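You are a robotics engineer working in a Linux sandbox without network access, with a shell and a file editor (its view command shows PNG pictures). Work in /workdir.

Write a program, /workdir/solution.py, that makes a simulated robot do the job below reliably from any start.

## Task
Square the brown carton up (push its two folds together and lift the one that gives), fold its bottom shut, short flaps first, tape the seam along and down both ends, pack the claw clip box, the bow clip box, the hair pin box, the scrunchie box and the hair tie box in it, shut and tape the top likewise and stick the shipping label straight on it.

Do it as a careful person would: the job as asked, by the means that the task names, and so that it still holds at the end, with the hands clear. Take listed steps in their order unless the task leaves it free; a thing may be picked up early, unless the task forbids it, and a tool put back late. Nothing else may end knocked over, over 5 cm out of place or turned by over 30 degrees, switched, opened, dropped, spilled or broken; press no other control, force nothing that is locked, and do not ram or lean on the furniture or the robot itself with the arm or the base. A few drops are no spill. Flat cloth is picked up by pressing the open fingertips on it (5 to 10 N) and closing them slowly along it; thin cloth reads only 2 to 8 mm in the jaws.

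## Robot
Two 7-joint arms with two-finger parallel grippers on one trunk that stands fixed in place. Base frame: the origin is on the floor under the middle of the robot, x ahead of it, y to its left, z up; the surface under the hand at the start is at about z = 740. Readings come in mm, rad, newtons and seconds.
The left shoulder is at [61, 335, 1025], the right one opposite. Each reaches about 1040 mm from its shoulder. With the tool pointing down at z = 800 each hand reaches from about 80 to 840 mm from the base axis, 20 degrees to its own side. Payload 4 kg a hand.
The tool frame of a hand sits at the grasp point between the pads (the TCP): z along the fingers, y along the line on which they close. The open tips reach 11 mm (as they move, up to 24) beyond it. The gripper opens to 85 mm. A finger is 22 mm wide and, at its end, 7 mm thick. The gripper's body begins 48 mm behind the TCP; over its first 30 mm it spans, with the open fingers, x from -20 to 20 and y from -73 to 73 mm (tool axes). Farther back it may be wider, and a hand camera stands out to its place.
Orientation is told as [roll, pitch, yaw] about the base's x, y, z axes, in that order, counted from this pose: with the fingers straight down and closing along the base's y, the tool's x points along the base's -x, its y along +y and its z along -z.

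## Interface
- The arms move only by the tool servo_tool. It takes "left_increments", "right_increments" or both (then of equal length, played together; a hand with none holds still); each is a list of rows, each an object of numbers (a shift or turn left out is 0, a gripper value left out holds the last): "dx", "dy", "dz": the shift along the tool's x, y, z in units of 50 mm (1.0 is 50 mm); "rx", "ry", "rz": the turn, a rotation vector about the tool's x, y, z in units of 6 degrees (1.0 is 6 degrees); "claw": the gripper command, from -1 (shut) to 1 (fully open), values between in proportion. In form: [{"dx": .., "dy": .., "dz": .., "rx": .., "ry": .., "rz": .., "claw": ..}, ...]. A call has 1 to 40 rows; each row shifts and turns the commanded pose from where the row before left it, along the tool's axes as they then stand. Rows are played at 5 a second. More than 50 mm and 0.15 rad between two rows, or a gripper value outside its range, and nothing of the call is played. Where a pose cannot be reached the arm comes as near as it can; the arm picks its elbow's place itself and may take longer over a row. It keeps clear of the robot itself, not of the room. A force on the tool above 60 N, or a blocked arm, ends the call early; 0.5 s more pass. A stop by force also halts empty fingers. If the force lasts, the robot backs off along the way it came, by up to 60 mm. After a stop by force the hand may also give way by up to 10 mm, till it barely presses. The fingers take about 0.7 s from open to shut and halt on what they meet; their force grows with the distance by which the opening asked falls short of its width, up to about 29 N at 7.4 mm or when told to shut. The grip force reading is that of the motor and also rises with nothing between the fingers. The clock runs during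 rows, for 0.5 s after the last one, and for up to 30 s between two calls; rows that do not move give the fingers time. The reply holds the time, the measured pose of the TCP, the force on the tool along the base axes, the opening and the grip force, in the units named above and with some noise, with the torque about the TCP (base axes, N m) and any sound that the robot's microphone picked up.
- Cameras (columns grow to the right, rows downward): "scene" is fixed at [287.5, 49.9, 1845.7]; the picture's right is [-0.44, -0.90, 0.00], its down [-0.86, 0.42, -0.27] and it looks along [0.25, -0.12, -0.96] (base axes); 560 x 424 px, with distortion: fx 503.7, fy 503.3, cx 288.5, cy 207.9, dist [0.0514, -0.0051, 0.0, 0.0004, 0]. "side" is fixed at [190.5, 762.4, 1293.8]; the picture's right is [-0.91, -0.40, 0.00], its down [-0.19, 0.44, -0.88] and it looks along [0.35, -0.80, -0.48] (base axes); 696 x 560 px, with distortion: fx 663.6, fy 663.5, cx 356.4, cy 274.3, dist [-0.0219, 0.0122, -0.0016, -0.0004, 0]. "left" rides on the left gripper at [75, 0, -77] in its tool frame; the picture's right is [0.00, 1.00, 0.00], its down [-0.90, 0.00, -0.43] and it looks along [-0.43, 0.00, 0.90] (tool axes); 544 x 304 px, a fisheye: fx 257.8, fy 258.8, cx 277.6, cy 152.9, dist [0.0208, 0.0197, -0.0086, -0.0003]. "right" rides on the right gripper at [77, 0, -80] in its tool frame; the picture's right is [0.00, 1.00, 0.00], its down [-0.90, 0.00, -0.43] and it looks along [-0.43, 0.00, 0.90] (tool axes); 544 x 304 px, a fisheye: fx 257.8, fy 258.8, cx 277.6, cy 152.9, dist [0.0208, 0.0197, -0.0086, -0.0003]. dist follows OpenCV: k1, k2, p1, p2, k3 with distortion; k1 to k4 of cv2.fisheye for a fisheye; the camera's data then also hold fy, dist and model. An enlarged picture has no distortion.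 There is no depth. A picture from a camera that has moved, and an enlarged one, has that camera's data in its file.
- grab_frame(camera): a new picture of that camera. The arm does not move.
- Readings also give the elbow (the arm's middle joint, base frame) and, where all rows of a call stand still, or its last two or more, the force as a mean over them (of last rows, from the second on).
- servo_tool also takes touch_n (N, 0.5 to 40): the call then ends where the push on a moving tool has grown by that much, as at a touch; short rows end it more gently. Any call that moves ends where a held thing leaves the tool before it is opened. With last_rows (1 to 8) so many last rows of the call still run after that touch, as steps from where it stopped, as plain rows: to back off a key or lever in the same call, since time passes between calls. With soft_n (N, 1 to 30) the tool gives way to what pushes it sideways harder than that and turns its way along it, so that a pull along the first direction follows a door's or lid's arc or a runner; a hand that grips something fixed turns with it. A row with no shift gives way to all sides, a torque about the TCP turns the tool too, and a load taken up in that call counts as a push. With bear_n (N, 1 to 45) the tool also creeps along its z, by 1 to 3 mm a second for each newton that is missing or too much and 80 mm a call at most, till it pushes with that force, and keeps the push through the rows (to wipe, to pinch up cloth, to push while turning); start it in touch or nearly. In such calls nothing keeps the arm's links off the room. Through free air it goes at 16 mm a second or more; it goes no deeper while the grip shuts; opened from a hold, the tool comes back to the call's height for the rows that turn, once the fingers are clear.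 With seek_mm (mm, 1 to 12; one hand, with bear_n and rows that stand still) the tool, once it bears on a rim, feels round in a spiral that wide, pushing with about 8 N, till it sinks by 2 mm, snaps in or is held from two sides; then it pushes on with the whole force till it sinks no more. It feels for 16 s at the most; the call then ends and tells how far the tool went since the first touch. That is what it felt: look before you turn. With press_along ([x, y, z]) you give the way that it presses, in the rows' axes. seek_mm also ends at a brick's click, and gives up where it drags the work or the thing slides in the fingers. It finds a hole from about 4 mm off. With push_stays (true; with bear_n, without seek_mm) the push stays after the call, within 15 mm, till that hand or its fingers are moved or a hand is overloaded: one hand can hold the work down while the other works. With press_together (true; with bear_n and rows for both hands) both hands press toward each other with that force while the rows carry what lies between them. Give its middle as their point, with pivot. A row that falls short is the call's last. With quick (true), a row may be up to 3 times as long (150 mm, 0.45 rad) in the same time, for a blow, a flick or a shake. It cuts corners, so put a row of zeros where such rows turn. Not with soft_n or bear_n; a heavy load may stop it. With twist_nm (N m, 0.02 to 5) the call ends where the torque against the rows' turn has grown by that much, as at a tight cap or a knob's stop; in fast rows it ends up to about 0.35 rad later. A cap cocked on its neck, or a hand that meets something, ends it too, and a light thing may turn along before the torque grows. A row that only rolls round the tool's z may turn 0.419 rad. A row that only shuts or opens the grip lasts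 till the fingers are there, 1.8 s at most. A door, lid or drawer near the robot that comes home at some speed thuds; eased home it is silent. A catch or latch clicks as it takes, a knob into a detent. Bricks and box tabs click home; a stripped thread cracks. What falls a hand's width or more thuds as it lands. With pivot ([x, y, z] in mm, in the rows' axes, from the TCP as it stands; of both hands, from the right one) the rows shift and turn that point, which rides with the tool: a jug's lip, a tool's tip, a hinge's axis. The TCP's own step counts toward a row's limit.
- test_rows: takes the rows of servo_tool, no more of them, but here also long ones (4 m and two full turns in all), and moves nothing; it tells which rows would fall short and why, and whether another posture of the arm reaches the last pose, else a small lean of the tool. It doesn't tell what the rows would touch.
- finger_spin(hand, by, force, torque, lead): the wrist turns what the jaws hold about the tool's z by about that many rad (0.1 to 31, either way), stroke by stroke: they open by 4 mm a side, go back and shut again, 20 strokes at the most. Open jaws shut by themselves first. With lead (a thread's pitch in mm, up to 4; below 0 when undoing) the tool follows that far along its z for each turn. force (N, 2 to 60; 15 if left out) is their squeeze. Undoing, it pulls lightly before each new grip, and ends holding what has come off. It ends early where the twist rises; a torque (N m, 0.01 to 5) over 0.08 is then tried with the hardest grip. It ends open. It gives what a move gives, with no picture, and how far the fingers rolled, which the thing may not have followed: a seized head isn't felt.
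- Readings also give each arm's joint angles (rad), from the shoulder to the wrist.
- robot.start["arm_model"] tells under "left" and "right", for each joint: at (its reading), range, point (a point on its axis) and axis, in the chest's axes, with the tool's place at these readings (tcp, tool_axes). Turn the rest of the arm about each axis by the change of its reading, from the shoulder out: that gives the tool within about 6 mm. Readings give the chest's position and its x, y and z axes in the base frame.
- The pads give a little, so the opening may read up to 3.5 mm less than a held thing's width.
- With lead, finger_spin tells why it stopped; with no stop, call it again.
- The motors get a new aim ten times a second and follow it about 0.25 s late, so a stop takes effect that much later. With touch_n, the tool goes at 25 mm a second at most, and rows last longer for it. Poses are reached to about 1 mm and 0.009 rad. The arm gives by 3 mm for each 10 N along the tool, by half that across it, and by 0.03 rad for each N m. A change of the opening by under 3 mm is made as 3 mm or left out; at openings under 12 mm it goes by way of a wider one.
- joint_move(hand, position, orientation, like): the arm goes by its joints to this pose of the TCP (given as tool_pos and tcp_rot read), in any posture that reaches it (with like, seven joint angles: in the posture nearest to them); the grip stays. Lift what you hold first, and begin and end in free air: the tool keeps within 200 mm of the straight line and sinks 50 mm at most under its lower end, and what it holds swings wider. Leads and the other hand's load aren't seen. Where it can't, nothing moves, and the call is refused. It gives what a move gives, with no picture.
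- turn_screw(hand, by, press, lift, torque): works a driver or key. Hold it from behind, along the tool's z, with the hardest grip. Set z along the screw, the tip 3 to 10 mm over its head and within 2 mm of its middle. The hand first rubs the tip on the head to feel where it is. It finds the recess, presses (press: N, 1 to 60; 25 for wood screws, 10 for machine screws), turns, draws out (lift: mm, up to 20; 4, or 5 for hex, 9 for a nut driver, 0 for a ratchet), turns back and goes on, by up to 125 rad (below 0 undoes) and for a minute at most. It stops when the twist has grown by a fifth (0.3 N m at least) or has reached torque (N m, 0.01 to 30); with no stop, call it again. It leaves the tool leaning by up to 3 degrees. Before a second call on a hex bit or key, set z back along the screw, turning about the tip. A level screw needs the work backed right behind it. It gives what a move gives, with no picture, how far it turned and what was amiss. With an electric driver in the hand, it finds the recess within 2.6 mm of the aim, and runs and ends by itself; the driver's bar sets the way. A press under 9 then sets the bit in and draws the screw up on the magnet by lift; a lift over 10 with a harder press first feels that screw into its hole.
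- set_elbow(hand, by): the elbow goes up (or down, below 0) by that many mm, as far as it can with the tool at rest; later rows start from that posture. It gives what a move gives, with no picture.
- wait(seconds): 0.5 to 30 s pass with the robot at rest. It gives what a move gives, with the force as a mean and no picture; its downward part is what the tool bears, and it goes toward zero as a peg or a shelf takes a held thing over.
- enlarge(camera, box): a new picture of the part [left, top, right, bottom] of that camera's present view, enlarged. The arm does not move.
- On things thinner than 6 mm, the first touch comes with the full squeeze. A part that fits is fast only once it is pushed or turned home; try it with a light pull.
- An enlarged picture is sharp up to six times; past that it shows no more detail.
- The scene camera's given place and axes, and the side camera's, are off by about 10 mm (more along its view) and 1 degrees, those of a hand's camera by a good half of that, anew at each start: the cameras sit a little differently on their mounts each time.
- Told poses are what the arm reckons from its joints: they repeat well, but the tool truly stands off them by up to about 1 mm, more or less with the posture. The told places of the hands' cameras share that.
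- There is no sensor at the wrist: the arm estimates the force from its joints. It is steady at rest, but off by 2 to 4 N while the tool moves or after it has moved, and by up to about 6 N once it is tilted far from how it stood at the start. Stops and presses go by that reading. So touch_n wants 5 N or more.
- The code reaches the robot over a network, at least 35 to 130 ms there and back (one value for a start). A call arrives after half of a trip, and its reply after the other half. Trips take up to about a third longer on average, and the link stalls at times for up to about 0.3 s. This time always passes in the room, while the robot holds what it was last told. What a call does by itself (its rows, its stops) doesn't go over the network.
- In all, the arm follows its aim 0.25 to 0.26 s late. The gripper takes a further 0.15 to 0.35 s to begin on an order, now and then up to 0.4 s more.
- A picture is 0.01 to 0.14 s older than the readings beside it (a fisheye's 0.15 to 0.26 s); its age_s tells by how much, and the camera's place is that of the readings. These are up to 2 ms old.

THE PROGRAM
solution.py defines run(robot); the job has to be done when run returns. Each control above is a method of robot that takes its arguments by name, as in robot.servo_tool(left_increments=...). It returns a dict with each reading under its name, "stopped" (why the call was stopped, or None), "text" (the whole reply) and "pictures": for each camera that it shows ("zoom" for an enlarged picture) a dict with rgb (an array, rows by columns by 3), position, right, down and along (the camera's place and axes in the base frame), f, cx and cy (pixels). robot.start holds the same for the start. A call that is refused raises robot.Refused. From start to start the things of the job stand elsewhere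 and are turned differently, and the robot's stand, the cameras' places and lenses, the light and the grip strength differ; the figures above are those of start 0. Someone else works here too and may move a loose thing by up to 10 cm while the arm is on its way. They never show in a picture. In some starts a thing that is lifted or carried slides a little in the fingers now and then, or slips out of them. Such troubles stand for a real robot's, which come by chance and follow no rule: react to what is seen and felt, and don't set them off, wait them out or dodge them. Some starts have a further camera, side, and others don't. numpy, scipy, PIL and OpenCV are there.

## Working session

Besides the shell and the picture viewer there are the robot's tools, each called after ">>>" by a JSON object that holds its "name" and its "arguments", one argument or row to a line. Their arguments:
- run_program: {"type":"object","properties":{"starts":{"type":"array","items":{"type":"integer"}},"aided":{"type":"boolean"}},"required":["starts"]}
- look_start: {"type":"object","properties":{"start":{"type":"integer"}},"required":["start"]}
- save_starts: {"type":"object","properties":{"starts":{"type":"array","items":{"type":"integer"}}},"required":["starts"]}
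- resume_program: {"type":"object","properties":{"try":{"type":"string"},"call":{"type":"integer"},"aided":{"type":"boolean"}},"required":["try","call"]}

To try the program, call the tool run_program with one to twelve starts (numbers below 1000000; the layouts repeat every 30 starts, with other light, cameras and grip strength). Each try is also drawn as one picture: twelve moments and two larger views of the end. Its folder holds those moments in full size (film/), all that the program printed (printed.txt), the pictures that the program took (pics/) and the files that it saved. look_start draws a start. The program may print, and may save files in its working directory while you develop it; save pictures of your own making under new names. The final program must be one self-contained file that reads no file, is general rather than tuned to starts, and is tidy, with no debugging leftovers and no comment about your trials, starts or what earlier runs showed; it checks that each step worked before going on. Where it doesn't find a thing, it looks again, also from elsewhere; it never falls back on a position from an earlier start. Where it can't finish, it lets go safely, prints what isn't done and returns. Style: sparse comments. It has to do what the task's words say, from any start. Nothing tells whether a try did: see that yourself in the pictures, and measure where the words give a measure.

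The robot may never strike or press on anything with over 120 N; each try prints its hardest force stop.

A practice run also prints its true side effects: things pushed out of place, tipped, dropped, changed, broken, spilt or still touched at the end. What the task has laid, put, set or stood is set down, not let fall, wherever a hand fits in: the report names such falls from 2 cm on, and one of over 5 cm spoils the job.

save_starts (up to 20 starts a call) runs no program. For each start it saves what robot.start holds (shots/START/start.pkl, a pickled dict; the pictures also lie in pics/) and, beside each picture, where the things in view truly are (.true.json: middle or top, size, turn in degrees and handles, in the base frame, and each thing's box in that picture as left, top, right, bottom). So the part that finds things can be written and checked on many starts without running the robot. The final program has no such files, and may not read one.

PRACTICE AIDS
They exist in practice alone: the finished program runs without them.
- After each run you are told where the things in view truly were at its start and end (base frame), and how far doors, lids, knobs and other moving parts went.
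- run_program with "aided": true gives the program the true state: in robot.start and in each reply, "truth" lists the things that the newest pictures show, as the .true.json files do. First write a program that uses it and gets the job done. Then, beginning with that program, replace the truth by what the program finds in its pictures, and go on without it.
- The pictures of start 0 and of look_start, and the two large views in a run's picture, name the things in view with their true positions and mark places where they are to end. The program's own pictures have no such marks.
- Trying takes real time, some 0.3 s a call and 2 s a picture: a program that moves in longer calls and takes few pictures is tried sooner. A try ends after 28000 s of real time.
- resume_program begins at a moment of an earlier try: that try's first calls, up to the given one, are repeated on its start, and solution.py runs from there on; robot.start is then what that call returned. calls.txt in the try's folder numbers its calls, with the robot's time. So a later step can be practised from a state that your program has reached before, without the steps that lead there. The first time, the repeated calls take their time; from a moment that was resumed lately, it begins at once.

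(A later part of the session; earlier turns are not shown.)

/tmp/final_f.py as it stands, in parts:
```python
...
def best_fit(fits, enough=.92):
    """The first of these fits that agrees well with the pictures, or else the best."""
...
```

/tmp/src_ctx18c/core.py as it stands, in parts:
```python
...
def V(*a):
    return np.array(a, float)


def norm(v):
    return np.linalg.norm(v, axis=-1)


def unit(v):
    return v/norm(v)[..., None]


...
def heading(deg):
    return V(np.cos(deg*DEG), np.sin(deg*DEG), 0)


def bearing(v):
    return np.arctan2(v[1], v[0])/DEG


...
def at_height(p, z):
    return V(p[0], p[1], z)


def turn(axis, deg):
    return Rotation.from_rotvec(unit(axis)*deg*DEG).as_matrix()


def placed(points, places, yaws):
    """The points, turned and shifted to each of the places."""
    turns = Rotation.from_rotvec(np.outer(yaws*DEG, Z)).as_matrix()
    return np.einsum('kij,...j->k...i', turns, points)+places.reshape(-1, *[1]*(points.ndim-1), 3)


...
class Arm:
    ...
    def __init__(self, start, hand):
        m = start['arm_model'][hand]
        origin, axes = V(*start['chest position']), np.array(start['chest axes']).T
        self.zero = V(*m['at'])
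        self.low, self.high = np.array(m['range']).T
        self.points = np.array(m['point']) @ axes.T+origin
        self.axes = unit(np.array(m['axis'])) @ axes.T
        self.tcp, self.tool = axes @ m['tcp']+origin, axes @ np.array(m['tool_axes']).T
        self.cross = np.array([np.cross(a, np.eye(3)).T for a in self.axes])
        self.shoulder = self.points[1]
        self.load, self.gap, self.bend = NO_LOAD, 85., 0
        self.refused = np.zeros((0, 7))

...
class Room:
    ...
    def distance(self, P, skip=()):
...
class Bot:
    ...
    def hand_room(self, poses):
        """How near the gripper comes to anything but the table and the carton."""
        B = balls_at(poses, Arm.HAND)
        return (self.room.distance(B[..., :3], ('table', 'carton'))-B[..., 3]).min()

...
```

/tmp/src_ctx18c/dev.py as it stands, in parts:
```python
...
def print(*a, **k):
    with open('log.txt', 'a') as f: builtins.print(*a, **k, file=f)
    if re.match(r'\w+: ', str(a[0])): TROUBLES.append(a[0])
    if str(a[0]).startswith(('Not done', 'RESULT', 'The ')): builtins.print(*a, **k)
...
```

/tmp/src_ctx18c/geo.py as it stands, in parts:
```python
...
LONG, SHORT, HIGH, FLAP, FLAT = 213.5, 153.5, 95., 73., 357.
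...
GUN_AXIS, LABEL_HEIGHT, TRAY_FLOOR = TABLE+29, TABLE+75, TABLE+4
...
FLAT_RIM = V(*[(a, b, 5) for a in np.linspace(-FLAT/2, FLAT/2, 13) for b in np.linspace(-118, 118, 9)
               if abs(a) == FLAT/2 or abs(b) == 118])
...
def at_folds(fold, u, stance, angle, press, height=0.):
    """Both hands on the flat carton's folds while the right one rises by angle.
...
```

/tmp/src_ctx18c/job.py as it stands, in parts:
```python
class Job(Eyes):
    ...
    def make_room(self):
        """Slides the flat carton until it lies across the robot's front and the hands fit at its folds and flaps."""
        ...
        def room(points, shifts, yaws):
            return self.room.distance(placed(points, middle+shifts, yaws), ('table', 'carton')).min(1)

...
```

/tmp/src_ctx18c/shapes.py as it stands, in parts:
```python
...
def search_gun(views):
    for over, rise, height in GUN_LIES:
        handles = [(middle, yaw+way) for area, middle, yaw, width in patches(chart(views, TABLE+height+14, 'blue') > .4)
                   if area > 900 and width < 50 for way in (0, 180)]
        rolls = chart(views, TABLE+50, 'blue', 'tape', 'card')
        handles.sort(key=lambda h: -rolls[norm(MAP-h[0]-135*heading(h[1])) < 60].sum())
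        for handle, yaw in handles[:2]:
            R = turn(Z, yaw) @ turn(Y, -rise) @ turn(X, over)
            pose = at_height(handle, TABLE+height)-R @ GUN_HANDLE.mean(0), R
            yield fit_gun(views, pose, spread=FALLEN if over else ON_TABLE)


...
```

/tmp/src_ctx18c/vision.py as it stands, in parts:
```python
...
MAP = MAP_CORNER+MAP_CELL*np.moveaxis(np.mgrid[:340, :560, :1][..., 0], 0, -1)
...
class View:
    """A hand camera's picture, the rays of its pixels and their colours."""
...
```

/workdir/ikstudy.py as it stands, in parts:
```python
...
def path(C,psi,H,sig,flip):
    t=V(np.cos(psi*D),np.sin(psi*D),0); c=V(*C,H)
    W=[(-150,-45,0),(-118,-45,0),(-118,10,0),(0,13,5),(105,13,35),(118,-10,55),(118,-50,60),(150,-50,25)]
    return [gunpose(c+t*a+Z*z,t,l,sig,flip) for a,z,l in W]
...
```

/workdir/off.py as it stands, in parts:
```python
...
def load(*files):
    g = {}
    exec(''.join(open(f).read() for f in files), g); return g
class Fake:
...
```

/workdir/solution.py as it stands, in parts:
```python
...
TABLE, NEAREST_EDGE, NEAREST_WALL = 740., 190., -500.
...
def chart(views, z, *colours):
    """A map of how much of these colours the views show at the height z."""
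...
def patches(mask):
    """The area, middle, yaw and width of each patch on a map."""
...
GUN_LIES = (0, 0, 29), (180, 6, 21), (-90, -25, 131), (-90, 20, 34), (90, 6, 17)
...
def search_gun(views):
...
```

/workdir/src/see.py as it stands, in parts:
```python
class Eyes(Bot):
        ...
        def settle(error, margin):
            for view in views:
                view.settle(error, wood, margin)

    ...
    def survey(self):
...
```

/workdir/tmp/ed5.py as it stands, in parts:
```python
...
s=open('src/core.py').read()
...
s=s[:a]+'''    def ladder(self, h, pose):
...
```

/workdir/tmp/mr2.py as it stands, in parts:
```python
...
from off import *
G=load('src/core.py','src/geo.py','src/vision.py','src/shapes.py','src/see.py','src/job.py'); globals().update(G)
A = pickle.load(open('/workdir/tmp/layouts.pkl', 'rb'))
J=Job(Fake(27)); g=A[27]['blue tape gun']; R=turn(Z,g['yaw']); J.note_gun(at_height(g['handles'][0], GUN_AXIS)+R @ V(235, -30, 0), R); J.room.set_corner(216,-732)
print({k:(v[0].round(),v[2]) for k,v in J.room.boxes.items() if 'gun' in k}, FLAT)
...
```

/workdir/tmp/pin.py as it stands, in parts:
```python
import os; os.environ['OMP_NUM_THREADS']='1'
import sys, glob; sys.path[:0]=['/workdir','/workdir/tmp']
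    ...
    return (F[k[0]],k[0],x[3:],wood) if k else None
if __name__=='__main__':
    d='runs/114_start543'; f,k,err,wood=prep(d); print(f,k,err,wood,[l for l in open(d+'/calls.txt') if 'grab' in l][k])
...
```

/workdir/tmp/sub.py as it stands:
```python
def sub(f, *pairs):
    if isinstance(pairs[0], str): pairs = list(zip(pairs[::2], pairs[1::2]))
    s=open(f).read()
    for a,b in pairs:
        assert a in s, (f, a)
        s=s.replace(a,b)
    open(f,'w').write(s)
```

View /workdir/tmp/m.png

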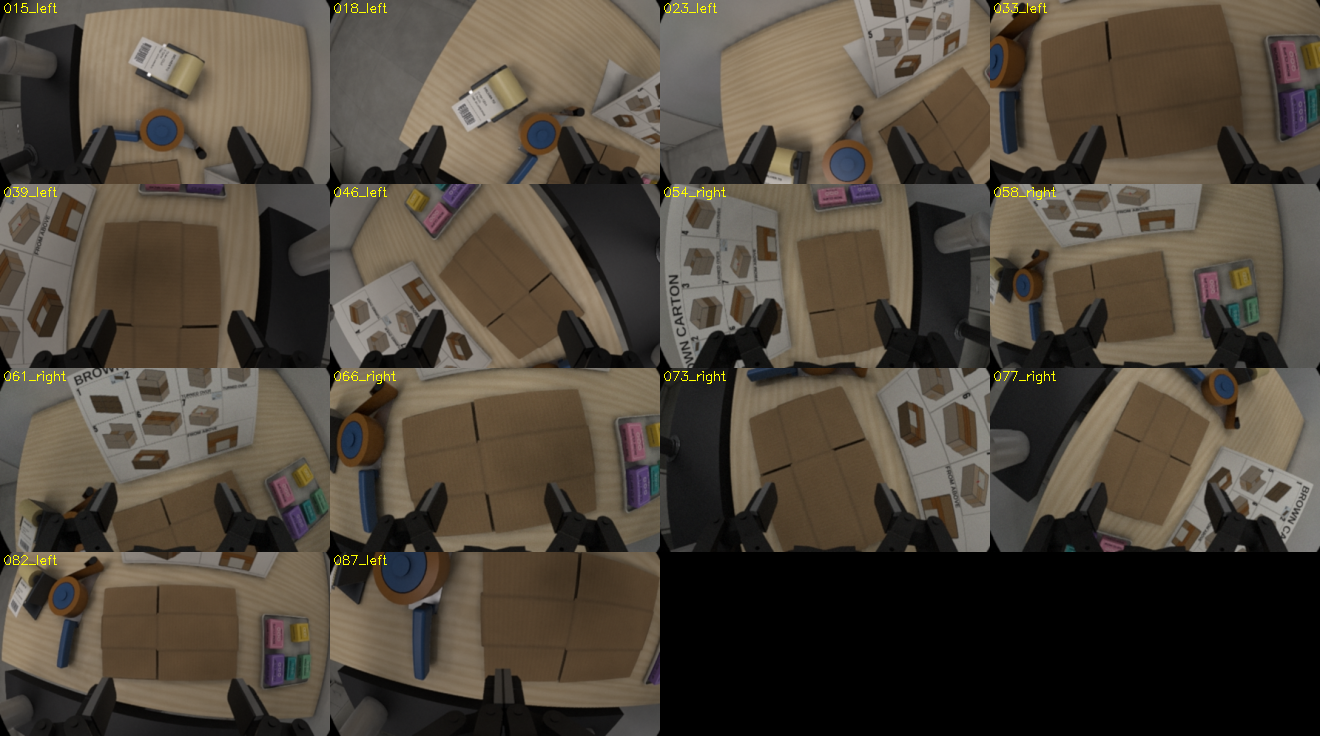

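```bash
cd /workdir && grep -n "def viewpoint" -A8 solution.py; grep -n "^CAMERA\|^CAM" -A1 solution.py; sed -n 1,14p tmp/pin.py; cat > tmp/sv.py <<'EOF'
import sys, os, glob; os.environ['OMP_NUM_THREADS']='1'; sys.path[:0]=['tmp','.']
from off import *
import cv2
G=load('src/core.py','src/geo.py','src/vision.py','src/shapes.py','src/see.py','src/job.py'); globals().update(G)
A = pickle.load(open('/workdir/tmp/layouts.pkl', 'rb'))
def replay(d):
    k=int(d.split('start')[1])%30
    F=[f for f in sorted(glob.glob(d+'/pics/*.png'), key=lambda f:int(f.split('/')[-1].split('_')[0])) if '/000_' not in f]
    class R(Job):
        def park(s,*a,**k): pass
        def look(s,h,*a): return s.view(h)
        def view(s,h):
            f=F.pop(0); assert h in f.split('/')[-1], (f,h); j=json.load(open(f[:-3]+'json')); j={n:np.array(v) if isinstance(v,list) else v for n,v in j.items()}; j['rgb']=cv2.imread(f)[:,:,::-1].copy()
            C=np.column_stack([j[n] for n in ('right','down','along')]); M=np.column_stack([(0,1,0),unit(V(-.903,0,-.43)),unit(V(-.43,0,.903))]); Rr=C@M.T
            v=View(j,(j['position']-Rr@V(76,0,-78.5),Rr),85)
            if h in s.mount: v.settle(*s.mount[h])
            s.all.append(v); return v
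    J=R(Fake(k)); J.all=[]; J.survey(); return J,k
def one(d):
    try: J,k=replay(d)
    except Exception as e: return d+' '+repr(e)
    g=A[k]['blue tape gun']; R=turn(Z,g['yaw']); t=at_height(g['handles'][0], GUN_AXIS)+R @ V(235, -30, 0)
    pickle.dump(dict(room=J.room.__dict__,place=J.place,axis=J.axis,gun=J.gun),open('/tmp/sv_%s.pkl'%d.split('start')[1],'wb'))
    return '%s gun off %s yaw %.0f (true %.0f) z %s carton %s %.0f edge %s wall %s'%(d,(J.gun[0]-t).round(),bearing(J.gun[1][:,0]),g['yaw'],J.gun[1][:,2].round(2),J.place.round(),bearing(J.axis),J.room.edge,J.room.wall)
if __name__=='__main__':
    from multiprocessing import Pool
    with Pool(2) as p:
        for r in p.imap(one,[d for a in sys.argv[1:] for d in sorted(glob.glob('runs/'+a))]): print(r,flush=True)
EOF
time python3 tmp/sv.py 115_start597 115_start622 109_start502 101_start451
```

```text
555:def viewpoint(target, along, distance, up):
556-    """The tool pose whose camera looks at the target, with up at the picture's top."""
557-    R = frame(along, up) @ turn(Y, 25.5)
558-    return target-unit(along)*distance-R @ V(76, 0, -78), R
559-
560-
561-def lifted(poses, height):
562-    return [shift(pose, height*Z) for pose in poses]
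563-
import os; os.environ['OMP_NUM_THREADS']='1'
import sys, glob; sys.path[:0]=['/workdir','/workdir/tmp']
from off import *
G=load('/workdir/solution.py'); globals().update(G)
from show import tile
def files(d): return sorted((f for f in glob.glob(d+'/pics/*.json') if 'true' not in f and ('left' in f or 'right' in f) and '/000_' not in f), key=lambda f:int(f.split('/')[-1].split('_')[0]))
CAM=np.column_stack([V(0,1,0),unit(V(-.9,0,-.43)),unit(V(-.43,0,.9))])
def view(f,gap):
    j=json.load(open(f)); pic={k:(np.array(v) if isinstance(v,list) else v) for k,v in j.items()}; pic['rgb']=cv2.imread(f[:-4]+'png')[:,:,::-1]
    R=np.column_stack([pic[k] for k in ('right','down','along')])@CAM.T
    return View(pic,(pic['position']-R@V(77,0,-80),R),gap)
def prep(d):
    F=files(d); r=[f for f in F if 'right' in f]
    vs=[view(f,85) for f in r[:6]]; wood=wood_tint(vs[:3])
runs/115_start597 gun off [-456.   12.   18.] yaw 180 (true -3) z [-0.07  0.01 -1.  ] carton [ 407. -146.  740.] -80 edge 192.0 wall -743.0
runs/115_start622 gun off [ 0. -0.  0.] yaw -1 (true -1) z [ 0. -0.  1.] carton [526. -98. 740.] -88 edge 297.0 wall -698.0
runs/109_start502 gun off [-2.  1.  0.] yaw -1 (true -1) z [0. 0. 1.] carton [526. -98. 740.] -88 edge 297.0 wall -692.0
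runs/101_start451 gun off [-455.   39.   17.] yaw 176 (true -6) z [-0.07  0.01 -1.  ] carton [401. -86. 740.] -76 edge 192.0 wall -692.0
real	0m33.180s
user	0m56.315s
sys	0m2.257s
```

```bash
cd /workdir && grep -n "^def fit_body" -A24 solution.py; grep -n "^def fit(" -A48 solution.py; grep -n "^def chart" -A16 solution.py;  grep -n "^def patches" -A14 solution.py; cat > tmp/sv2.py <<'EOF'
import sys; sys.path[:0]=['tmp','.']
from sv import *
def two(d):
    J,k=replay(d); views=J.all; out=[d]
    for over, rise, height in GUN_LIES[:2]:
        out.append(str((over,[(int(a),m.round().tolist(),int(y),int(w)) for a,m,y,w in patches(chart(views, TABLE+height+14, 'blue') > .4)])))
    for (p,R),a in search_gun(views): out.append('%s %.0f %s %.3f'%(p.round(),bearing(R[:,0]),R[:,2].round(1),a))
    return '\n'.join(out)
from multiprocessing import Pool
with Pool(2) as p:
    for r in p.imap(two,[d for a in sys.argv[1:] for d in sorted(glob.glob('runs/'+a))]): print(r,flush=True)
EOF
time python3 tmp/sv2.py 115_start597 101_start451
```

```text
1001:def fit_body(views, layers, parts, pose, spread=ON_TABLE, axes=np.eye(3), pivot=0*X):
1002-    """Spread tells how far the body's pivot may shift along these axes, and how far the body may turn about them."""
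1003-
1004-    def moved(x):
1005-        R = Rotation.from_rotvec(axes @ x[3:]*DEG).as_matrix() @ pose[1]
1006-        return pose[0]+axes @ x[:3]+(pose[1]-R) @ pivot, R
1007-
1008-    def model(x):
1009-        p, R = moved(x)
1010-        return [[p+part @ R.T for part in layer] for layer in parts]
1011-
1012-    x, agree = fit(views, layers, model, np.zeros(6), spread)
1013-    return moved(x), agree
1014-
1015-
1016-def fit_box(views, name, pose, spread=ON_TABLE):
1017-    return fit_body(views, [((name,), ANY)], [[cuboid(BOXES[name])]], pose, spread)
1018-
1019-
1020-def fit_label(views, pose, axes=np.eye(3)):
1021-    return fit_body(views, [(('white',), ('wood', 'card'))], [[cuboid((100, 70, .2))]], pose, ON_TABLE, axes)
1022-
1023-
1024-GUN_HANDLE, GUN_ROLL = block((-294, -165), (19, 41), (-15, 15)), drum(-102, 56, 54.3, (-25, 25))
1025-GUN_NOSE = np.r_[drum(0, 0, 12.5, (-25, 25)), block([-102], (2, 4), (-25, 25))]
903:def fit(views, layers, model, guess, spread, warp=None):
904-    """Moves a model until its outlines lie on those in the views; also tells how well they agree.
905-
906-    The model gives convex parts for each layer; a layer names its own colours and those that surely aren't its.
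907-    """
908-    sheets = []
909-    for v in views:
910-        for k, (own, foreign) in enumerate(layers):
911-            seen = v.share(*own)
912-            sheets.append((v, k, seen, v.clear & (seen+v.share(*foreign) > .6)))
913-
914-    def outside(x, all_rays):
915-        parts = model(x)
916-        return [v.outside(warp(x, v, parts[k]) if warp else parts[k], rays) for (v, k, _, _), rays in zip(sheets, all_rays)]
917-
918-    def near_outlines(x, width):
919-        step, picked = max(1, int(width/2)), []
920-        thinned, size = np.s_[::step, ::step], 2*int(2.5*width/step)+1
921-        for (v, _, seen, known), far in zip(sheets, outside(x, [s[0].rays[thinned] for s in sheets])):
922-            band = (cv2.morphologyEx(np.uint8(far < .7), cv2.MORPH_GRADIENT, np.ones((size, size))) > 0) & known[thinned]
923-            skip = band.sum()//1500+1
924-            picked.append([a[::skip] for a in (v.rays[thinned][band], seen[thinned][band], np.full(band.sum(), step*skip**.5))])
925-        rays, seen, weights = zip(*picked)
926-        return rays, np.concatenate(seen), np.concatenate(weights)
927-
928-    def misfit(x, rays, seen, width):
929-        return .5-.5*np.tanh(np.concatenate(outside(x, rays))/width)-seen
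930-
931-    x = guess = V(*guess)
932-    for width in (10, 10, 5, 2.5, 1.2):
933-        rays, seen, weights = near_outlines(x, width)
934-        for _ in range(4):
935-            costs = V(*[np.r_[misfit(y, rays, seen, width)*weights/(3*width**.5), (y-guess)/spread]
936-                        for y in [x, *(x+.05*np.eye(len(x)))]])
937-            step = np.linalg.lstsq((costs[1:]-costs[0]).T/.05, costs[0], rcond=None)[0]
938-            x = x-step/max(1, np.abs(step).max()/(2*width))
939-    rays, seen, _ = near_outlines(x, 2.4)
940-    far = np.concatenate(outside(x, rays))
941-    wrong = np.abs((far < 0)-seen)[np.abs(far) > 2]
942-    return x, 1-(wrong.sum()+20)/(len(wrong)+40)
943-
944-
945-# The things' shapes, and finding them
946-
947-ANY = tuple(COLOURS)
948-ON_TABLE, FALLEN, TUMBLED = V(99, 99, .01, .01, .01, 30), V(99, 99, 1, .6, .6, 30), V(99, 99, 30, 20, 20, 30)
949-IN_FINGERS = V(6, 1, 4, .7, 6, .7)
950-OPEN = np.zeros(4)
951-GOOD = .82
877:def chart(views, z, *colours):
878-    """A map of how much of these colours the views show at the height z."""
879-    total = weight = 0
880-    for v in views:
881-        steep = v.clear*np.maximum(-v.rays[..., 2], 0)**4
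882-        total, weight = total+v.sample(v.share(*colours)*steep, MAP+z*Z), weight+v.sample(steep, MAP+z*Z)
883-    return total/(weight+.005)
884-
885-
886-def patches(mask):
887-    """The area, middle, yaw and width of each patch on a map."""
888-    mask = cv2.morphologyEx(cv2.morphologyEx(np.uint8(mask), cv2.MORPH_CLOSE, np.ones((3, 3))), cv2.MORPH_OPEN, np.ones((3, 3)))
889-    found = []
890-    for outline in cv2.findContours(mask, cv2.RETR_EXTERNAL, cv2.CHAIN_APPROX_SIMPLE)[0]:
891-        a, b, c, _ = MAP_CORNER+MAP_CELL*np.c_[cv2.boxPoints(cv2.minAreaRect(outline))[:, ::-1], np.zeros(4)]
892-        found.append((cv2.contourArea(outline)*MAP_CELL**2, (a+c)/2, bearing(max(a-b, c-b, key=norm)), min(norm(a-b), norm(c-b))))
893-    return found
886:def patches(mask):
887-    """The area, middle, yaw and width of each patch on a map."""
888-    mask = cv2.morphologyEx(cv2.morphologyEx(np.uint8(mask), cv2.MORPH_CLOSE, np.ones((3, 3))), cv2.MORPH_OPEN, np.ones((3, 3)))
889-    found = []
890-    for outline in cv2.findContours(mask, cv2.RETR_EXTERNAL, cv2.CHAIN_APPROX_SIMPLE)[0]:
891-        a, b, c, _ = MAP_CORNER+MAP_CELL*np.c_[cv2.boxPoints(cv2.minAreaRect(outline))[:, ::-1], np.zeros(4)]
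892-        found.append((cv2.contourArea(outline)*MAP_CELL**2, (a+c)/2, bearing(max(a-b, c-b, key=norm)), min(norm(a-b), norm(c-b))))
893-    return found
894-
895-
896-def largest(views, z, *colours):
897-    found = patches(chart(views, z, *colours) > .5)
898-    if not found:
899-        raise Failed(f'no {colours[0]} in sight')
900-    return max(found, key=lambda patch: patch[0])
runs/115_start597
(0, [(4018, [454.0, 145.0, 0.0], -90, 69), (4900, [330.0, 116.0, 0.0], 0, 51)])
(180, [(4324, [453.0, 144.0, 0.0], -90, 72), (4522, [328.0, 121.0, 0.0], -4, 46)])
[534. 232. 781.] 20 [ 0.  0. -1.] 0.866
[100.  96. 787.] 180 [-0.1  0.  -1. ] 0.937
[552. 103. 792.] -15 [ 0.3  1.  -0. ] 0.666
[208. 118. 802.] -170 [ 0.2 -1.  -0. ] 0.618
[560. 122. 748.] -1 [-0. -1.  0.] 0.853
[ 98. 127. 754.] 179 [ 0.  1. -0.] 0.924
runs/101_start451
(0, [(3933, [452.0, 202.0, 0.0], -90, 69), (5175, [327.0, 173.0, 0.0], -6, 54)])
(180, [(4162, [451.0, 201.0, 0.0], 26, 72), (4338, [325.0, 177.0, 0.0], -7, 48)])
[539. 279. 780.] 14 [ 0.1  0.  -1. ] 0.859
[ 95. 173. 786.] 176 [-0.1  0.  -1. ] 0.943
[526. 192. 794.] 21 [-0.4  0.9  0. ] 0.645
[560. 173. 797.] -9 [ 0.1  1.  -0.1] 0.631
[555. 171. 748.] -5 [-0.1 -1.   0. ] 0.858
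[ 95. 206. 753.] 175 [ 0.1  1.  -0. ] 0.925
real	0m36.911s
user	1m8.180s
sys	0m2.504s
```

```bash
cd /workdir && cat tmp/sub.py; cat > tmp/e.py <<'EOF'
from sub import sub
sub('src/shapes.py', """                   if area > 900 and width < 50 for way in (0, 180)]
        rolls = chart(views, TABLE+50, 'blue', 'tape', 'card')
        handles.sort(key=lambda h: -rolls[norm(MAP-h[0]-135*heading(h[1])) < 60].sum())
        for handle, yaw in handles[:2]:
""", """                   if area > 900 and width < 62 for way in (0, 180)]
        colours = chart(views, TABLE+50, 'blue', 'tape', 'card')
        rolls = V(*[colours[norm(MAP-middle-135*heading(yaw)) < 60].sum() for middle, yaw in handles])
        for handle, yaw in [handles[k] for k in np.argsort(-rolls)[:2] if rolls[k] >= rolls.max()/4]:
""")
EOF
grep -n "def search_gun" src/*.py; cat > tmp/mr3.py <<'EOF'
import sys, glob; sys.path[:0]=['tmp','.']
from off import *
G=load('src/core.py','src/geo.py','src/vision.py','src/shapes.py','src/see.py','src/job.py'); globals().update(G)
def one(n):
    S=pickle.load(open(f'/tmp/sv_{n}.pkl','rb')); out=[]
    class R(Job):
        def slide_carton(s,place,yaw): out.append('slide(%d,%d,%d)'%(*(place-s.place)[:2],yaw)); s.place,s.axis=place,heading(yaw)
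        def see_carton(s): pass
    J=R(Fake(int(n)%30)); J.room.__dict__.update(S['room']); J.place,J.axis=S['place'],S['axis']
    try: fold,u=J.make_room()
    except Failed as e: return n+' '+str(e)+str(out)
    m=J.place; d=lambda P:J.room.distance(placed(P,m[None],V(bearing(u))),('table','carton')).min()
    K=[d(V(*[(side*(FLAT/2+64), b, 44) for b in (-20, 0, 20)])) for side in (-1,1)]
    F=[d(V(*[(side*(FLAT/2+a), b, z) for a, z in ((5, 30), (23, 5), (30, 30), (38, 55)) for b in (-z/2-9, 0, z/2+9)])) for side in (-1,1)]
    H=[max(J.hand_room([at_folds(fold,u,(s,0),0,-7)[i]]) for s in (1,-1)) for i in (0,1)]
    return '%s (%d) %s at %d %d %d knuckles %d %d fingers %d %d hands %d %d rim %d wrist %d near %d'%(n,int(n)%30,' '.join(out),*m[:2],bearing(u),*K,*F,*H,d(FLAT_RIM),d(V((-73, -325, 440), (-33, -325, 440)))-55,m[0]-max(J.room.edge+110,360))
if __name__=='__main__':
    from multiprocessing import Pool
    with Pool(2) as p:
        for r in p.imap(one,sys.argv[1:] or sorted((f[8:-4] for f in glob.glob('/tmp/sv_*.pkl')),key=lambda n:int(n)%30)): print(r,flush=True)
EOF
python3 tmp/mr3.py 622 502; d=runs/115_start622/pics; ls $d | grep png | sed -n 17,34p | tr '\n' ' '; python3 tmp/tl.py 3 440 $(ls $d/*png | grep -v /000_ | sort -t/ -k4 -n | sed -n 13,21p)
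```

```text
def sub(f, *pairs):
    if isinstance(pairs[0], str): pairs = list(zip(pairs[::2], pairs[1::2]))
    s=open(f).read()
    for a,b in pairs:
        assert a in s, (f, a)
        s=s.replace(a,b)
    open(f,'w').write(s)
src/see_sim.py:14:def search_gun(v): g = TRUTH['blue tape gun']; G = turn(Z, g['yaw']); yield (at_height(g['handles'][0], GUN_AXIS)+G @ V(235, -30, 0), G), 1
src/shapes.py:116:def search_gun(views):
622 (22) slide(-72,30,-90) at 454 -68 -90 knuckles 0 5 fingers 6 11 hands 4 8 rim 20 wrist 69 near 47
502 (22) slide(-72,30,-90) at 453 -67 -90 knuckles 0 6 fingers 8 12 hands 3 8 rim 19 wrist 68 near 46
089_left.png 094_left.png 096_right.png 105_left.png 113_left.png 115_right.png 133_left.png 140_left.png 142_right.png 159_left.png 166_left.png 168_right.png 185_left.png 192_left.png 194_right.png 210_left.png 217_left.png 219_right.png 
```

View /workdir/tmp/m.png

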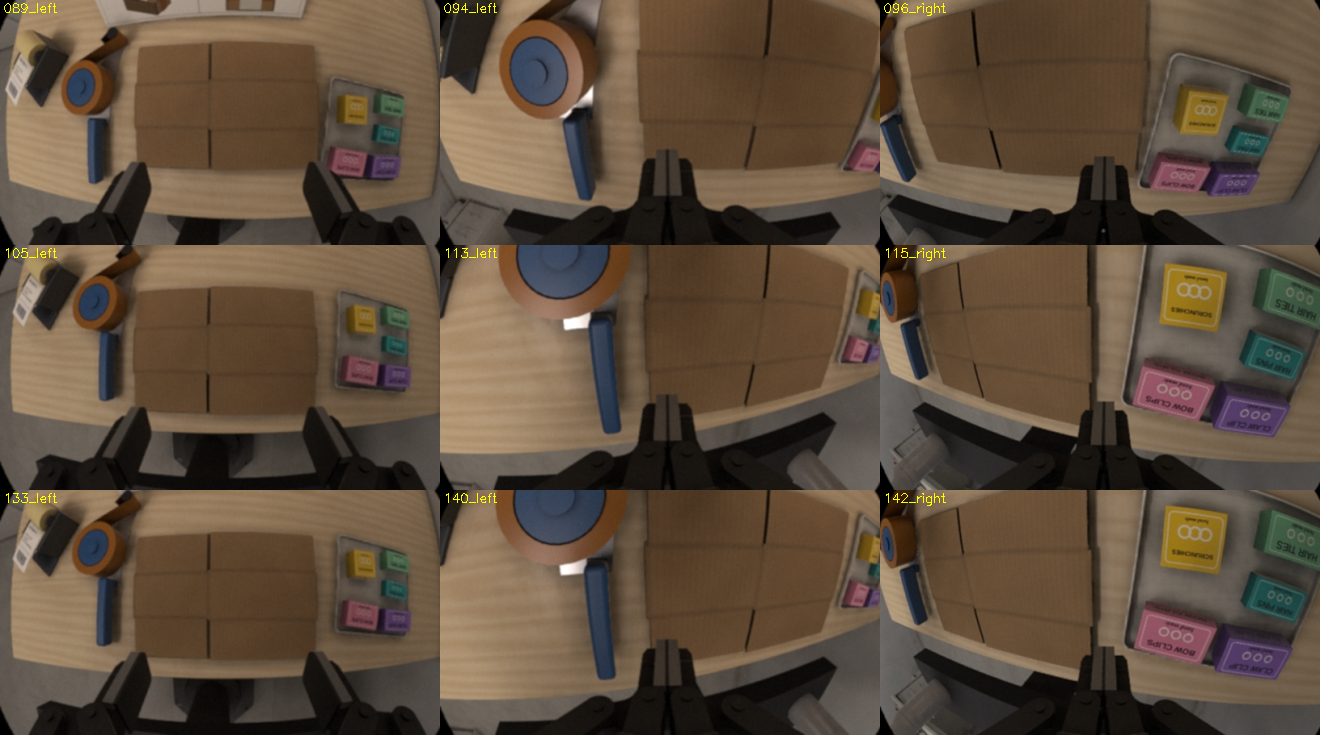

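```bash
cd /workdir && python3 tmp/e.py && time timeout 560 python3 tmp/sv.py '115_*' '114_*' '109_*' 101_start451 | sed 's/runs\///; s/carton.*//'
```

```text
115_start573 gun off [-1. -0.  0.] yaw 1 (true 1) z [ 0. -0.  1.] 
115_start575 gun off [0. 2. 0.] yaw 0 (true 0) z [ 0. -0.  1.] 
115_start578 gun off [0. 2. 0.] yaw -0 (true -1) z [ 0. -0.  1.] 
115_start586 gun off [-0.  3.  0.] yaw -0 (true -1) z [ 0. -0.  1.] 
115_start590 gun off [ 0.  3. -0.] yaw 0 (true 0) z [-0.  0.  1.] 
115_start593 gun off [1. 3. 0.] yaw -2 (true -3) z [ 0. -0.  1.] 
115_start597 gun off [0. 2. 0.] yaw -3 (true -3) z [ 0. -0.  1.] 
115_start599 gun off [ 0.  4. -0.] yaw 2 (true 1) z [-0.  0.  1.] 
115_start601 gun off [ 0. -1.  0.] yaw -6 (true -6) z [ 0. -0.  1.] 
115_start603 gun off [-1.  1.  0.] yaw 1 (true 1) z [ 0. -0.  1.] 
115_start613 gun off [ 0. -2.  0.] yaw -15 (true -15) z [ 0. -0.  1.] 
115_start622 gun off [ 0. -0.  0.] yaw -1 (true -1) z [ 0. -0.  1.] 
114_start540 gun off [ 1.  4. -0.] yaw -2 (true -3) z [-0.  0.  1.] 
114_start543 gun off [ 1.  2. -0.] yaw 2 (true 1) z [-0.  0.  1.] 
114_start544 gun off [1. 4. 0.] yaw 1 (true 0) z [0. 0. 1.] 
114_start546 gun off [-2.  2.  0.] yaw 4 (true 4) z [ 0. -0.  1.] 
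114_start547 gun off [1. 1. 0.] yaw -4 (true -5) z [ 0. -0.  1.] 
114_start551 gun off [1. 2. 0.] yaw -1 (true -1) z [-0. -0.  1.] 
114_start552 gun off [-0.  1.  0.] yaw 0 (true 0) z [ 0. -0.  1.] 
114_start554 gun off [1. 7. 0.] yaw -2 (true -3) z [-0.  0.  1.] 
114_start557 gun off [-0.  2.  0.] yaw 4 (true 4) z [ 0. -0.  1.] 
114_start559 gun off [0. 3. 0.] yaw 1 (true 1) z [-0. -0.  1.] 
114_start561 gun off [-57.  -1.   0.] yaw -11 (true 0) z [ 0. -0.  1.] 
114_start566 gun off [-0.  6.  0.] yaw 2 (true 1) z [ 0. -0.  1.] 
109_start481 gun off [ 0. -0.  0.] yaw -6 (true -6) z [0. 0. 1.] 
109_start482 gun off [-10.  26.   0.] yaw 1 (true 0) z [ 0. -0.  1.] 
109_start489 gun off [1. 3. 0.] yaw -2 (true -2) z [ 0. -0.  1.] 
109_start490 gun off [-1.  1.  0.] yaw 0 (true 0) z [ 0. -0.  1.] 
109_start493 gun off [-0. -1.  0.] yaw -15 (true -15) z [ 0. -0.  1.] 
109_start495 gun off [-0. -2.  0.] yaw 9 (true 9) z [ 0. -0.  1.] 
109_start498 gun off [-1.  3.  0.] yaw 0 (true -1) z [-0.  0.  1.] 
109_start501 gun off [-55.  -2.  -0.] yaw -11 (true 0) z [-0.  0.  1.] 
109_start502 gun off [-2.  1.  0.] yaw -1 (true -1) z [0. 0. 1.] 
109_start504 gun off [ 1.  2. -0.] yaw -2 (true -2) z [-0.  0.  1.] 
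109_start505 gun off [-1.  4.  0.] yaw 1 (true 0) z [ 0. -0.  1.] 
109_start508 gun off [1. 6. 0.] yaw 2 (true 1) z [ 0. -0.  1.] 
101_start451 gun off [0. 3. 0.] yaw -6 (true -6) z [ 0. -0.  1.] 
real	4m2.121s
user	7m40.141s
sys	0m4.691s
```

```bash
cd /workdir && python3 - <<'EOF'
import pickle
A = pickle.load(open('/workdir/tmp/layouts.pkl', 'rb'))
for k in (21,2): print(k, A[k]['blue tape gun'])
EOF
time python3 tmp/mr3.py | tee /tmp/mr_old.txt
```

```text
21 {'centre': [np.float64(436.0), np.float64(284.0), 769], 'yaw': 0, 'handles': [[np.float64(341.0), np.float64(267.0), 769]], 'guess': 1}
2 {'centre': [np.float64(428.0), np.float64(212.0), 769], 'yaw': 0, 'handles': [[np.float64(333.0), np.float64(195.0), 769]], 'guess': 1}
540 (0) slide(6,-6,-78) at 524 -95 -78 knuckles 40 6 fingers 61 15 hands 14 8 rim 19 wrist 138 near 66
481 (1) slide(-12,-30,-82) at 389 -116 -82 knuckles 33 6 fingers 50 17 hands 15 8 rim 23 wrist 17 near 29
601 (1) slide(-12,-30,-82) at 389 -117 -82 knuckles 34 6 fingers 50 17 hands 15 8 rim 25 wrist 17 near 29
451 (1) slide(-12,-30,-82) at 389 -115 -82 knuckles 35 6 fingers 52 17 hands 16 8 rim 25 wrist 16 near 29
482 (2) slide(18,60,-78) at 411 -52 -78 knuckles 17 6 fingers 27 8 hands 1 8 rim 30 wrist 18 near 51
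543 (3) slide(6,12,-82) at 472 -117 -82 knuckles 25 6 fingers 45 17 hands 7 8 rim 6 wrist 89 near 112
573 (3) slide(18,12,-78) at 485 -118 -78 knuckles 27 6 fingers 45 18 hands 9 8 rim 3 wrist 109 near 125
603 (3) slide(18,12,-78) at 485 -118 -78 knuckles 27 6 fingers 45 18 hands 9 8 rim 3 wrist 110 near 125
544 (4) slide(-18,-48,-86) at 498 -120 -86 knuckles 46 58 fingers 68 50 hands 22 54 rim 57 wrist 111 near 40
575 (5)  at 531 -47 -95 knuckles 60 5 fingers 77 9 hands 22 8 rim 35 wrist 150 near 124
546 (6) slide(-24,-36,-90) at 470 -99 -90 knuckles 46 6 fingers 63 11 hands 11 8 rim 8 wrist 85 near 110
547 (7)  at 460 -26 -96 knuckles 44 6 fingers 71 21 hands 8 8 rim 30 wrist 82 near 53
578 (8) slide(-48,-30,-78) at 480 0 -78 knuckles 19 6 fingers 38 4 hands 6 8 rim 0 wrist 87 near 73
489 (9) slide(-66,6,-90) at 422 -64 -90 knuckles 66 35 fingers 91 29 hands 27 35 rim 24 wrist 37 near 62
490 (10) slide(-48,-54,-90) at 411 -81 -90 knuckles 50 17 fingers 68 18 hands 18 20 rim 14 wrist 26 near 51
551 (11) slide(-36,-60,-90) at 562 6 -90 knuckles 47 6 fingers 69 22 hands 22 8 rim 53 wrist 177 near 53
552 (12) slide(-18,0,-78) at 533 -122 -78 knuckles 42 6 fingers 61 27 hands 22 8 rim 30 wrist 155 near 75
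613 (13) slide(-18,6,-90) at 413 -53 -90 knuckles 43 21 fingers 61 22 hands 23 28 rim 31 wrist 28 near 53
493 (13) slide(-18,6,-90) at 411 -52 -90 knuckles 43 22 fingers 61 21 hands 24 28 rim 30 wrist 26 near 51
554 (14) slide(0,-42,-90) at 464 -38 -90 knuckles 59 71 fingers 78 78 hands 29 56 rim 49 wrist 79 near 57
495 (15) slide(-36,54,-86) at 395 -119 -86 knuckles 34 7 fingers 57 30 hands 11 8 rim 62 wrist 13 near 35
586 (16) slide(-90,-42,-90) at 447 -25 -90 knuckles 45 5 fingers 67 22 hands 20 8 rim 42 wrist 62 near 40
557 (17) slide(-24,-23,-90) at 453 -86 -90 knuckles 39 14 fingers 63 17 hands 14 18 rim 10 wrist 68 near 93
498 (18) slide(-72,-54,-90) at 497 -34 -90 knuckles 37 6 fingers 58 18 hands 13 8 rim 46 wrist 112 near 42
559 (19) slide(-6,-48,-90) at 615 -120 -90 knuckles 46 6 fingers 68 22 hands 20 8 rim 34 wrist 230 near 157
590 (20) slide(-30,60,-90) at 567 -126 -90 knuckles 32 31 fingers 54 52 hands 10 16 rim 70 wrist 183 near 58
561 (21) slide(12,12,-90) at 496 -71 -90 knuckles 50 10 fingers 74 24 hands 14 10 rim 9 wrist 111 near 136
501 (21) slide(12,12,-90) at 497 -72 -90 knuckles 50 10 fingers 74 23 hands 15 10 rim 9 wrist 112 near 137
502 (22) slide(-72,30,-90) at 453 -67 -90 knuckles 0 6 fingers 8 12 hands 3 8 rim 19 wrist 68 near 46
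622 (22) slide(-72,30,-90) at 454 -68 -90 knuckles 0 5 fingers 6 11 hands 4 8 rim 20 wrist 69 near 47
593 (23) slide(-12,-30,-90) at 478 -125 -90 knuckles 29 22 fingers 50 50 hands 9 10 rim 66 wrist 94 near 71
504 (24) slide(0,-6,-90) at 451 12 -90 knuckles 59 6 fingers 79 26 hands 25 8 rim 41 wrist 66 near 44
505 (25) slide(-36,-42,-86) at 538 -171 -86 knuckles 25 28 fingers 47 52 hands 7 13 rim 62 wrist 164 near 83
566 (26) slide(-42,-6,-78) at 525 -119 -78 knuckles 45 59 fingers 64 66 hands 23 45 rim 61 wrist 146 near 67
597 (27) slide(-6,-18,-82) at 401 -164 -82 knuckles 23 6 fingers 42 26 hands 8 8 rim 46 wrist 61 near 41
508 (28) slide(-30,12,-90) at 406 19 -90 knuckles 35 5 fingers 56 15 hands 11 8 rim 36 wrist 22 near 46
599 (29)  at 581 -86 -81 knuckles 44 6 fingers 52 12 hands 8 8 rim 14 wrist 190 near 123
real	0m12.485s
user	0m22.930s
sys	0m1.150s
```

```bash
cd /workdir && grep -c "beside the fold" runs/100_start442/printed.txt runs/109_start502/printed.txt runs/111_start502/printed.txt; cat > tmp/e.py <<'EOF'
from sub import sub
sub('src/job.py', "((5, 30), (23, 5), (30, 30), (38, 55))", "((5, 30), (23, 5), (30, 30), (38, 55), (46, 46))")
EOF
python3 tmp/e.py; python3 tmp/mr3.py > /tmp/mr_new.txt; diff /tmp/mr_old.txt /tmp/mr_new.txt
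```

```text
runs/100_start442/printed.txt:4
runs/109_start502/printed.txt:4
runs/111_start502/printed.txt:1
1,4c1,4
< 540 (0) slide(6,-6,-78) at 524 -95 -78 knuckles 40 6 fingers 61 15 hands 14 8 rim 19 wrist 138 near 66
< 481 (1) slide(-12,-30,-82) at 389 -116 -82 knuckles 33 6 fingers 50 17 hands 15 8 rim 23 wrist 17 near 29
< 601 (1) slide(-12,-30,-82) at 389 -117 -82 knuckles 34 6 fingers 50 17 hands 15 8 rim 25 wrist 17 near 29
< 451 (1) slide(-12,-30,-82) at 389 -115 -82 knuckles 35 6 fingers 52 17 hands 16 8 rim 25 wrist 16 near 29
---
> 540 (0) slide(0,0,-82) at 518 -89 -82 knuckles 32 6 fingers 55 11 hands 8 8 rim 30 wrist 127 near 60
> 481 (1) slide(-12,-24,-82) at 389 -110 -82 knuckles 29 6 fingers 44 18 hands 11 8 rim 28 wrist 13 near 29
> 601 (1) slide(-12,-24,-82) at 389 -111 -82 knuckles 29 6 fingers 45 19 hands 11 8 rim 30 wrist 13 near 29
> 451 (1) slide(-12,-24,-82) at 389 -109 -82 knuckles 30 6 fingers 46 19 hands 12 8 rim 30 wrist 12 near 29
15,19c15,19
< 490 (10) slide(-48,-54,-90) at 411 -81 -90 knuckles 50 17 fingers 68 18 hands 18 20 rim 14 wrist 26 near 51
< 551 (11) slide(-36,-60,-90) at 562 6 -90 knuckles 47 6 fingers 69 22 hands 22 8 rim 53 wrist 177 near 53
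< 552 (12) slide(-18,0,-78) at 533 -122 -78 knuckles 42 6 fingers 61 27 hands 22 8 rim 30 wrist 155 near 75
< 613 (13) slide(-18,6,-90) at 413 -53 -90 knuckles 43 21 fingers 61 22 hands 23 28 rim 31 wrist 28 near 53
< 493 (13) slide(-18,6,-90) at 411 -52 -90 knuckles 43 22 fingers 61 21 hands 24 28 rim 30 wrist 26 near 51
---
> 490 (10) slide(-54,-54,-90) at 405 -81 -90 knuckles 50 23 fingers 70 21 hands 18 24 rim 13 wrist 20 near 45
> 551 (11) slide(-36,-54,-90) at 562 12 -90 knuckles 42 6 fingers 63 28 hands 17 8 rim 59 wrist 177 near 53
> 552 (12) slide(-18,6,-78) at 533 -116 -78 knuckles 36 10 fingers 55 32 hands 17 8 rim 36 wrist 153 near 75
> 613 (13) slide(-24,12,-90) at 407 -47 -90 knuckles 42 25 fingers 57 28 hands 21 31 rim 38 wrist 22 near 47
> 493 (13) slide(-24,12,-90) at 405 -46 -90 knuckles 43 26 fingers 57 27 hands 21 32 rim 37 wrist 20 near 45
22,25c22,25
< 586 (16) slide(-90,-42,-90) at 447 -25 -90 knuckles 45 5 fingers 67 22 hands 20 8 rim 42 wrist 62 near 40
< 557 (17) slide(-24,-23,-90) at 453 -86 -90 knuckles 39 14 fingers 63 17 hands 14 18 rim 10 wrist 68 near 93
< 498 (18) slide(-72,-54,-90) at 497 -34 -90 knuckles 37 6 fingers 58 18 hands 13 8 rim 46 wrist 112 near 42
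< 559 (19) slide(-6,-48,-90) at 615 -120 -90 knuckles 46 6 fingers 68 22 hands 20 8 rim 34 wrist 230 near 157
---
> 586 (16) slide(-30,-48,-90) at 507 -31 -90 knuckles 47 5 fingers 63 8 hands 8 8 rim 36 wrist 122 near 100
> 557 (17) slide(-36,-23,-90) at 441 -86 -90 knuckles 44 25 fingers 64 24 hands 14 25 rim 9 wrist 56 near 81
> 498 (18) slide(-66,-48,-90) at 503 -28 -90 knuckles 29 6 fingers 52 23 hands 9 8 rim 53 wrist 118 near 48
> 559 (19) slide(-6,-42,-90) at 615 -114 -90 knuckles 40 6 fingers 62 26 hands 14 8 rim 33 wrist 230 near 157
29,30c29,30
< 502 (22) slide(-72,30,-90) at 453 -67 -90 knuckles 0 6 fingers 8 12 hands 3 8 rim 19 wrist 68 near 46
< 622 (22) slide(-72,30,-90) at 454 -68 -90 knuckles 0 5 fingers 6 11 hands 4 8 rim 20 wrist 69 near 47
---
> 502 (22) slide(-66,18,-90) slide(0,0,-90) at 459 -79 -90 knuckles -2 6 fingers 2 1 hands 0 8 rim 21 wrist 74 near 52
> 622 (22) slide(-12,12,-78) slide(0,0,-78) at 514 -86 -78 knuckles -2 5 fingers 1 4 hands 0 8 rim 1 wrist 126 near 107
32c32
< 504 (24) slide(0,-6,-90) at 451 12 -90 knuckles 59 6 fingers 79 26 hands 25 8 rim 41 wrist 66 near 44
---
> 504 (24) slide(0,0,-90) at 451 18 -90 knuckles 53 7 fingers 74 31 hands 21 8 rim 46 wrist 67 near 44
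36c36
< 508 (28) slide(-30,12,-90) at 406 19 -90 knuckles 35 5 fingers 56 15 hands 11 8 rim 36 wrist 22 near 46
---
> 508 (28) slide(-18,6,-90) at 418 13 -90 knuckles 37 5 fingers 63 8 hands 9 8 rim 28 wrist 33 near 58
```

```bash
cd /workdir && cat > tmp/e.py <<'EOF'
from sub import sub
sub('src/job.py', "((5, 30), (23, 5), (30, 30), (38, 55), (46, 46))", "((5, 30), (23, 5), (30, 30), (38, 55))")
sub('src/shapes.py', "rolls.max()/4", "rolls.max()/8")
EOF
python3 tmp/e.py && python3 build.py final && diff /tmp/final_f.py solution.py; cp solution.py /tmp/final_g.py; cp -r src /tmp/src_ctx19; sed -n 12,20p tmp/pin.py; cat > tmp/g9.py <<'EOF'
import sys; sys.path[:0]=['tmp','.']
from sv import *
OLD=load('/tmp/final_f.py')['search_gun']
CAM=np.column_stack([V(0,1,0),unit(V(-.9,0,-.43)),unit(V(-.43,0,.9))])
def three(d):
    J,k=replay(d); out=[d]; mid=J.gun[0]+J.gun[1]@V(-150,30,0)
    for f in sorted(glob.glob(d+'/pics/*_left.json'), key=lambda f:int(f.split('/')[-1].split('_')[0])):
        j=json.load(open(f))
        if abs(j['position'][2]-1069)>4 or j['along'][2]>-.99: continue
        pic={n:np.array(v) if isinstance(v,list) else v for n,v in j.items()}; pic['rgb']=cv2.imread(f[:-4]+'png')[:,:,::-1].copy()
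        R=np.column_stack([pic[n] for n in ('right','down','along')])@CAM.T; v=View(pic,(pic['position']-R@V(76,0,-78),R),85); v.settle(*J.mount['left'])
        out.append(f.split('/')[-1]+' '+' | '.join('%s %.2f'%(p and (p[0].round(),p[1][:,2].round(1)),a) for p,a in (best_fit(s([v])) for s in (OLD,search_gun))))
    out.append('no gun in view: '+str(best_fit(search_gun([J.all[6]]))[1]))
    return '\n'.join(out)
from multiprocessing import Pool
with Pool(2) as p:
    for r in p.imap(three,['runs/115_start586','runs/109_start501']): print(r[:1500],flush=True)
EOF
time timeout 200 python3 tmp/g9.py; ls runs | grep -E "start(6[2-9][0-9])"
```

```text
1061,1064c1061,1064
<                    if area > 900 and width < 50 for way in (0, 180)]
<         rolls = chart(views, TABLE+50, 'blue', 'tape', 'card')
<         handles.sort(key=lambda h: -rolls[norm(MAP-h[0]-135*heading(h[1])) < 60].sum())
<         for handle, yaw in handles[:2]:
---
>                    if area > 900 and width < 62 for way in (0, 180)]
>         colours = chart(views, TABLE+50, 'blue', 'tape', 'card')
>         rolls = V(*[colours[norm(MAP-middle-135*heading(yaw)) < 60].sum() for middle, yaw in handles])
>         for handle, yaw in [handles[k] for k in np.argsort(-rolls)[:2] if rolls[k] >= rolls.max()/8]:
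def prep(d):
    F=files(d); r=[f for f in F if 'right' in f]
    vs=[view(f,85) for f in r[:6]]; wood=wood_tint(vs[:3])
    for v in vs: v.settle(np.zeros(6),wood,25)
    x,agree=fit_mount(vs)
    J=[json.load(open(f)) for f in F]
    k=[i for i,j in enumerate(J) if 'right' in F[i] and abs(j['position'][2]-1068)<6 and abs(j['along'][2]+.9)<.02 and 'left' in F[i-1] and abs(J[i-1]['along'][2])<.1]
    return (F[k[0]],k[0],x[3:],wood) if k else None
if __name__=='__main__':
runs/115_start586
290_left.json (array([640., 251., 769.]), array([-0.,  0.,  1.])) 0.99 | (array([640., 251., 769.]), array([-0.,  0.,  1.])) 0.99
358_left.json (array([640., 251., 769.]), array([-0.,  0.,  1.])) 0.98 | (array([640., 251., 769.]), array([-0.,  0.,  1.])) 0.98
729_left.json (array([640., 251., 769.]), array([-0.,  0.,  1.])) 0.99 | (array([640., 251., 769.]), array([-0.,  0.,  1.])) 0.99
784_left.json (array([608., 199., 769.]), array([-0.,  0.,  1.])) 0.99 | (array([608., 199., 769.]), array([-0.,  0.,  1.])) 0.99
809_left.json (array([639., 248., 769.]), array([-0.,  0.,  1.])) 0.98 | (array([639., 248., 769.]), array([-0.,  0.,  1.])) 0.98
no gun in view: 0
runs/109_start501
285_left.json (array([520., 237., 769.]), array([-0.,  0.,  1.])) 0.98 | (array([520., 237., 769.]), array([-0.,  0.,  1.])) 0.98
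308_left.json (array([420., 249., 769.]), array([ 0., -0.,  1.])) 0.99 | (array([420., 249., 769.]), array([ 0., -0.,  1.])) 0.99
324_left.json (array([422., 251., 769.]), array([0., 0., 1.])) 0.99 | (array([422., 251., 769.]), array([0., 0., 1.])) 0.99
336_left.json (array([422., 251., 769.]), array([0., 0., 1.])) 0.99 | (array([422., 251., 769.]), array([0., 0., 1.])) 0.99
349_left.json (array([422., 251., 769.]), array([0., 0., 1.])) 0.99 | (array([422., 251., 769.]), array([0., 0., 1.])) 0.99
362_left.json (array([422., 251., 769.]), array([0., 0., 1.])) 0.99 | (array([422., 251., 769.]), array([0., 0., 1.])) 0.99
374_left.json (array([422., 251., 769.]), array([0., 0., 1.])) 0.99 | (array([422., 251., 769.]), array([0., 0., 1.])) 0.99
387_left.json (array([422., 251., 769.]), array([0., 0., 1.])) 0.99 | (array([422., 251., 769.]), array([0., 0., 1.])) 0.99
400_left.json (array([422., 251., 769.]), array([0., 0., 1.])) 0.99 | (array([422., 251., 769.]), array([0., 0., 1.])) 0.99
no gun in view: 0
115_start622
real	0m18.323s
user	0m32.272s
sys	0m1.621s
```

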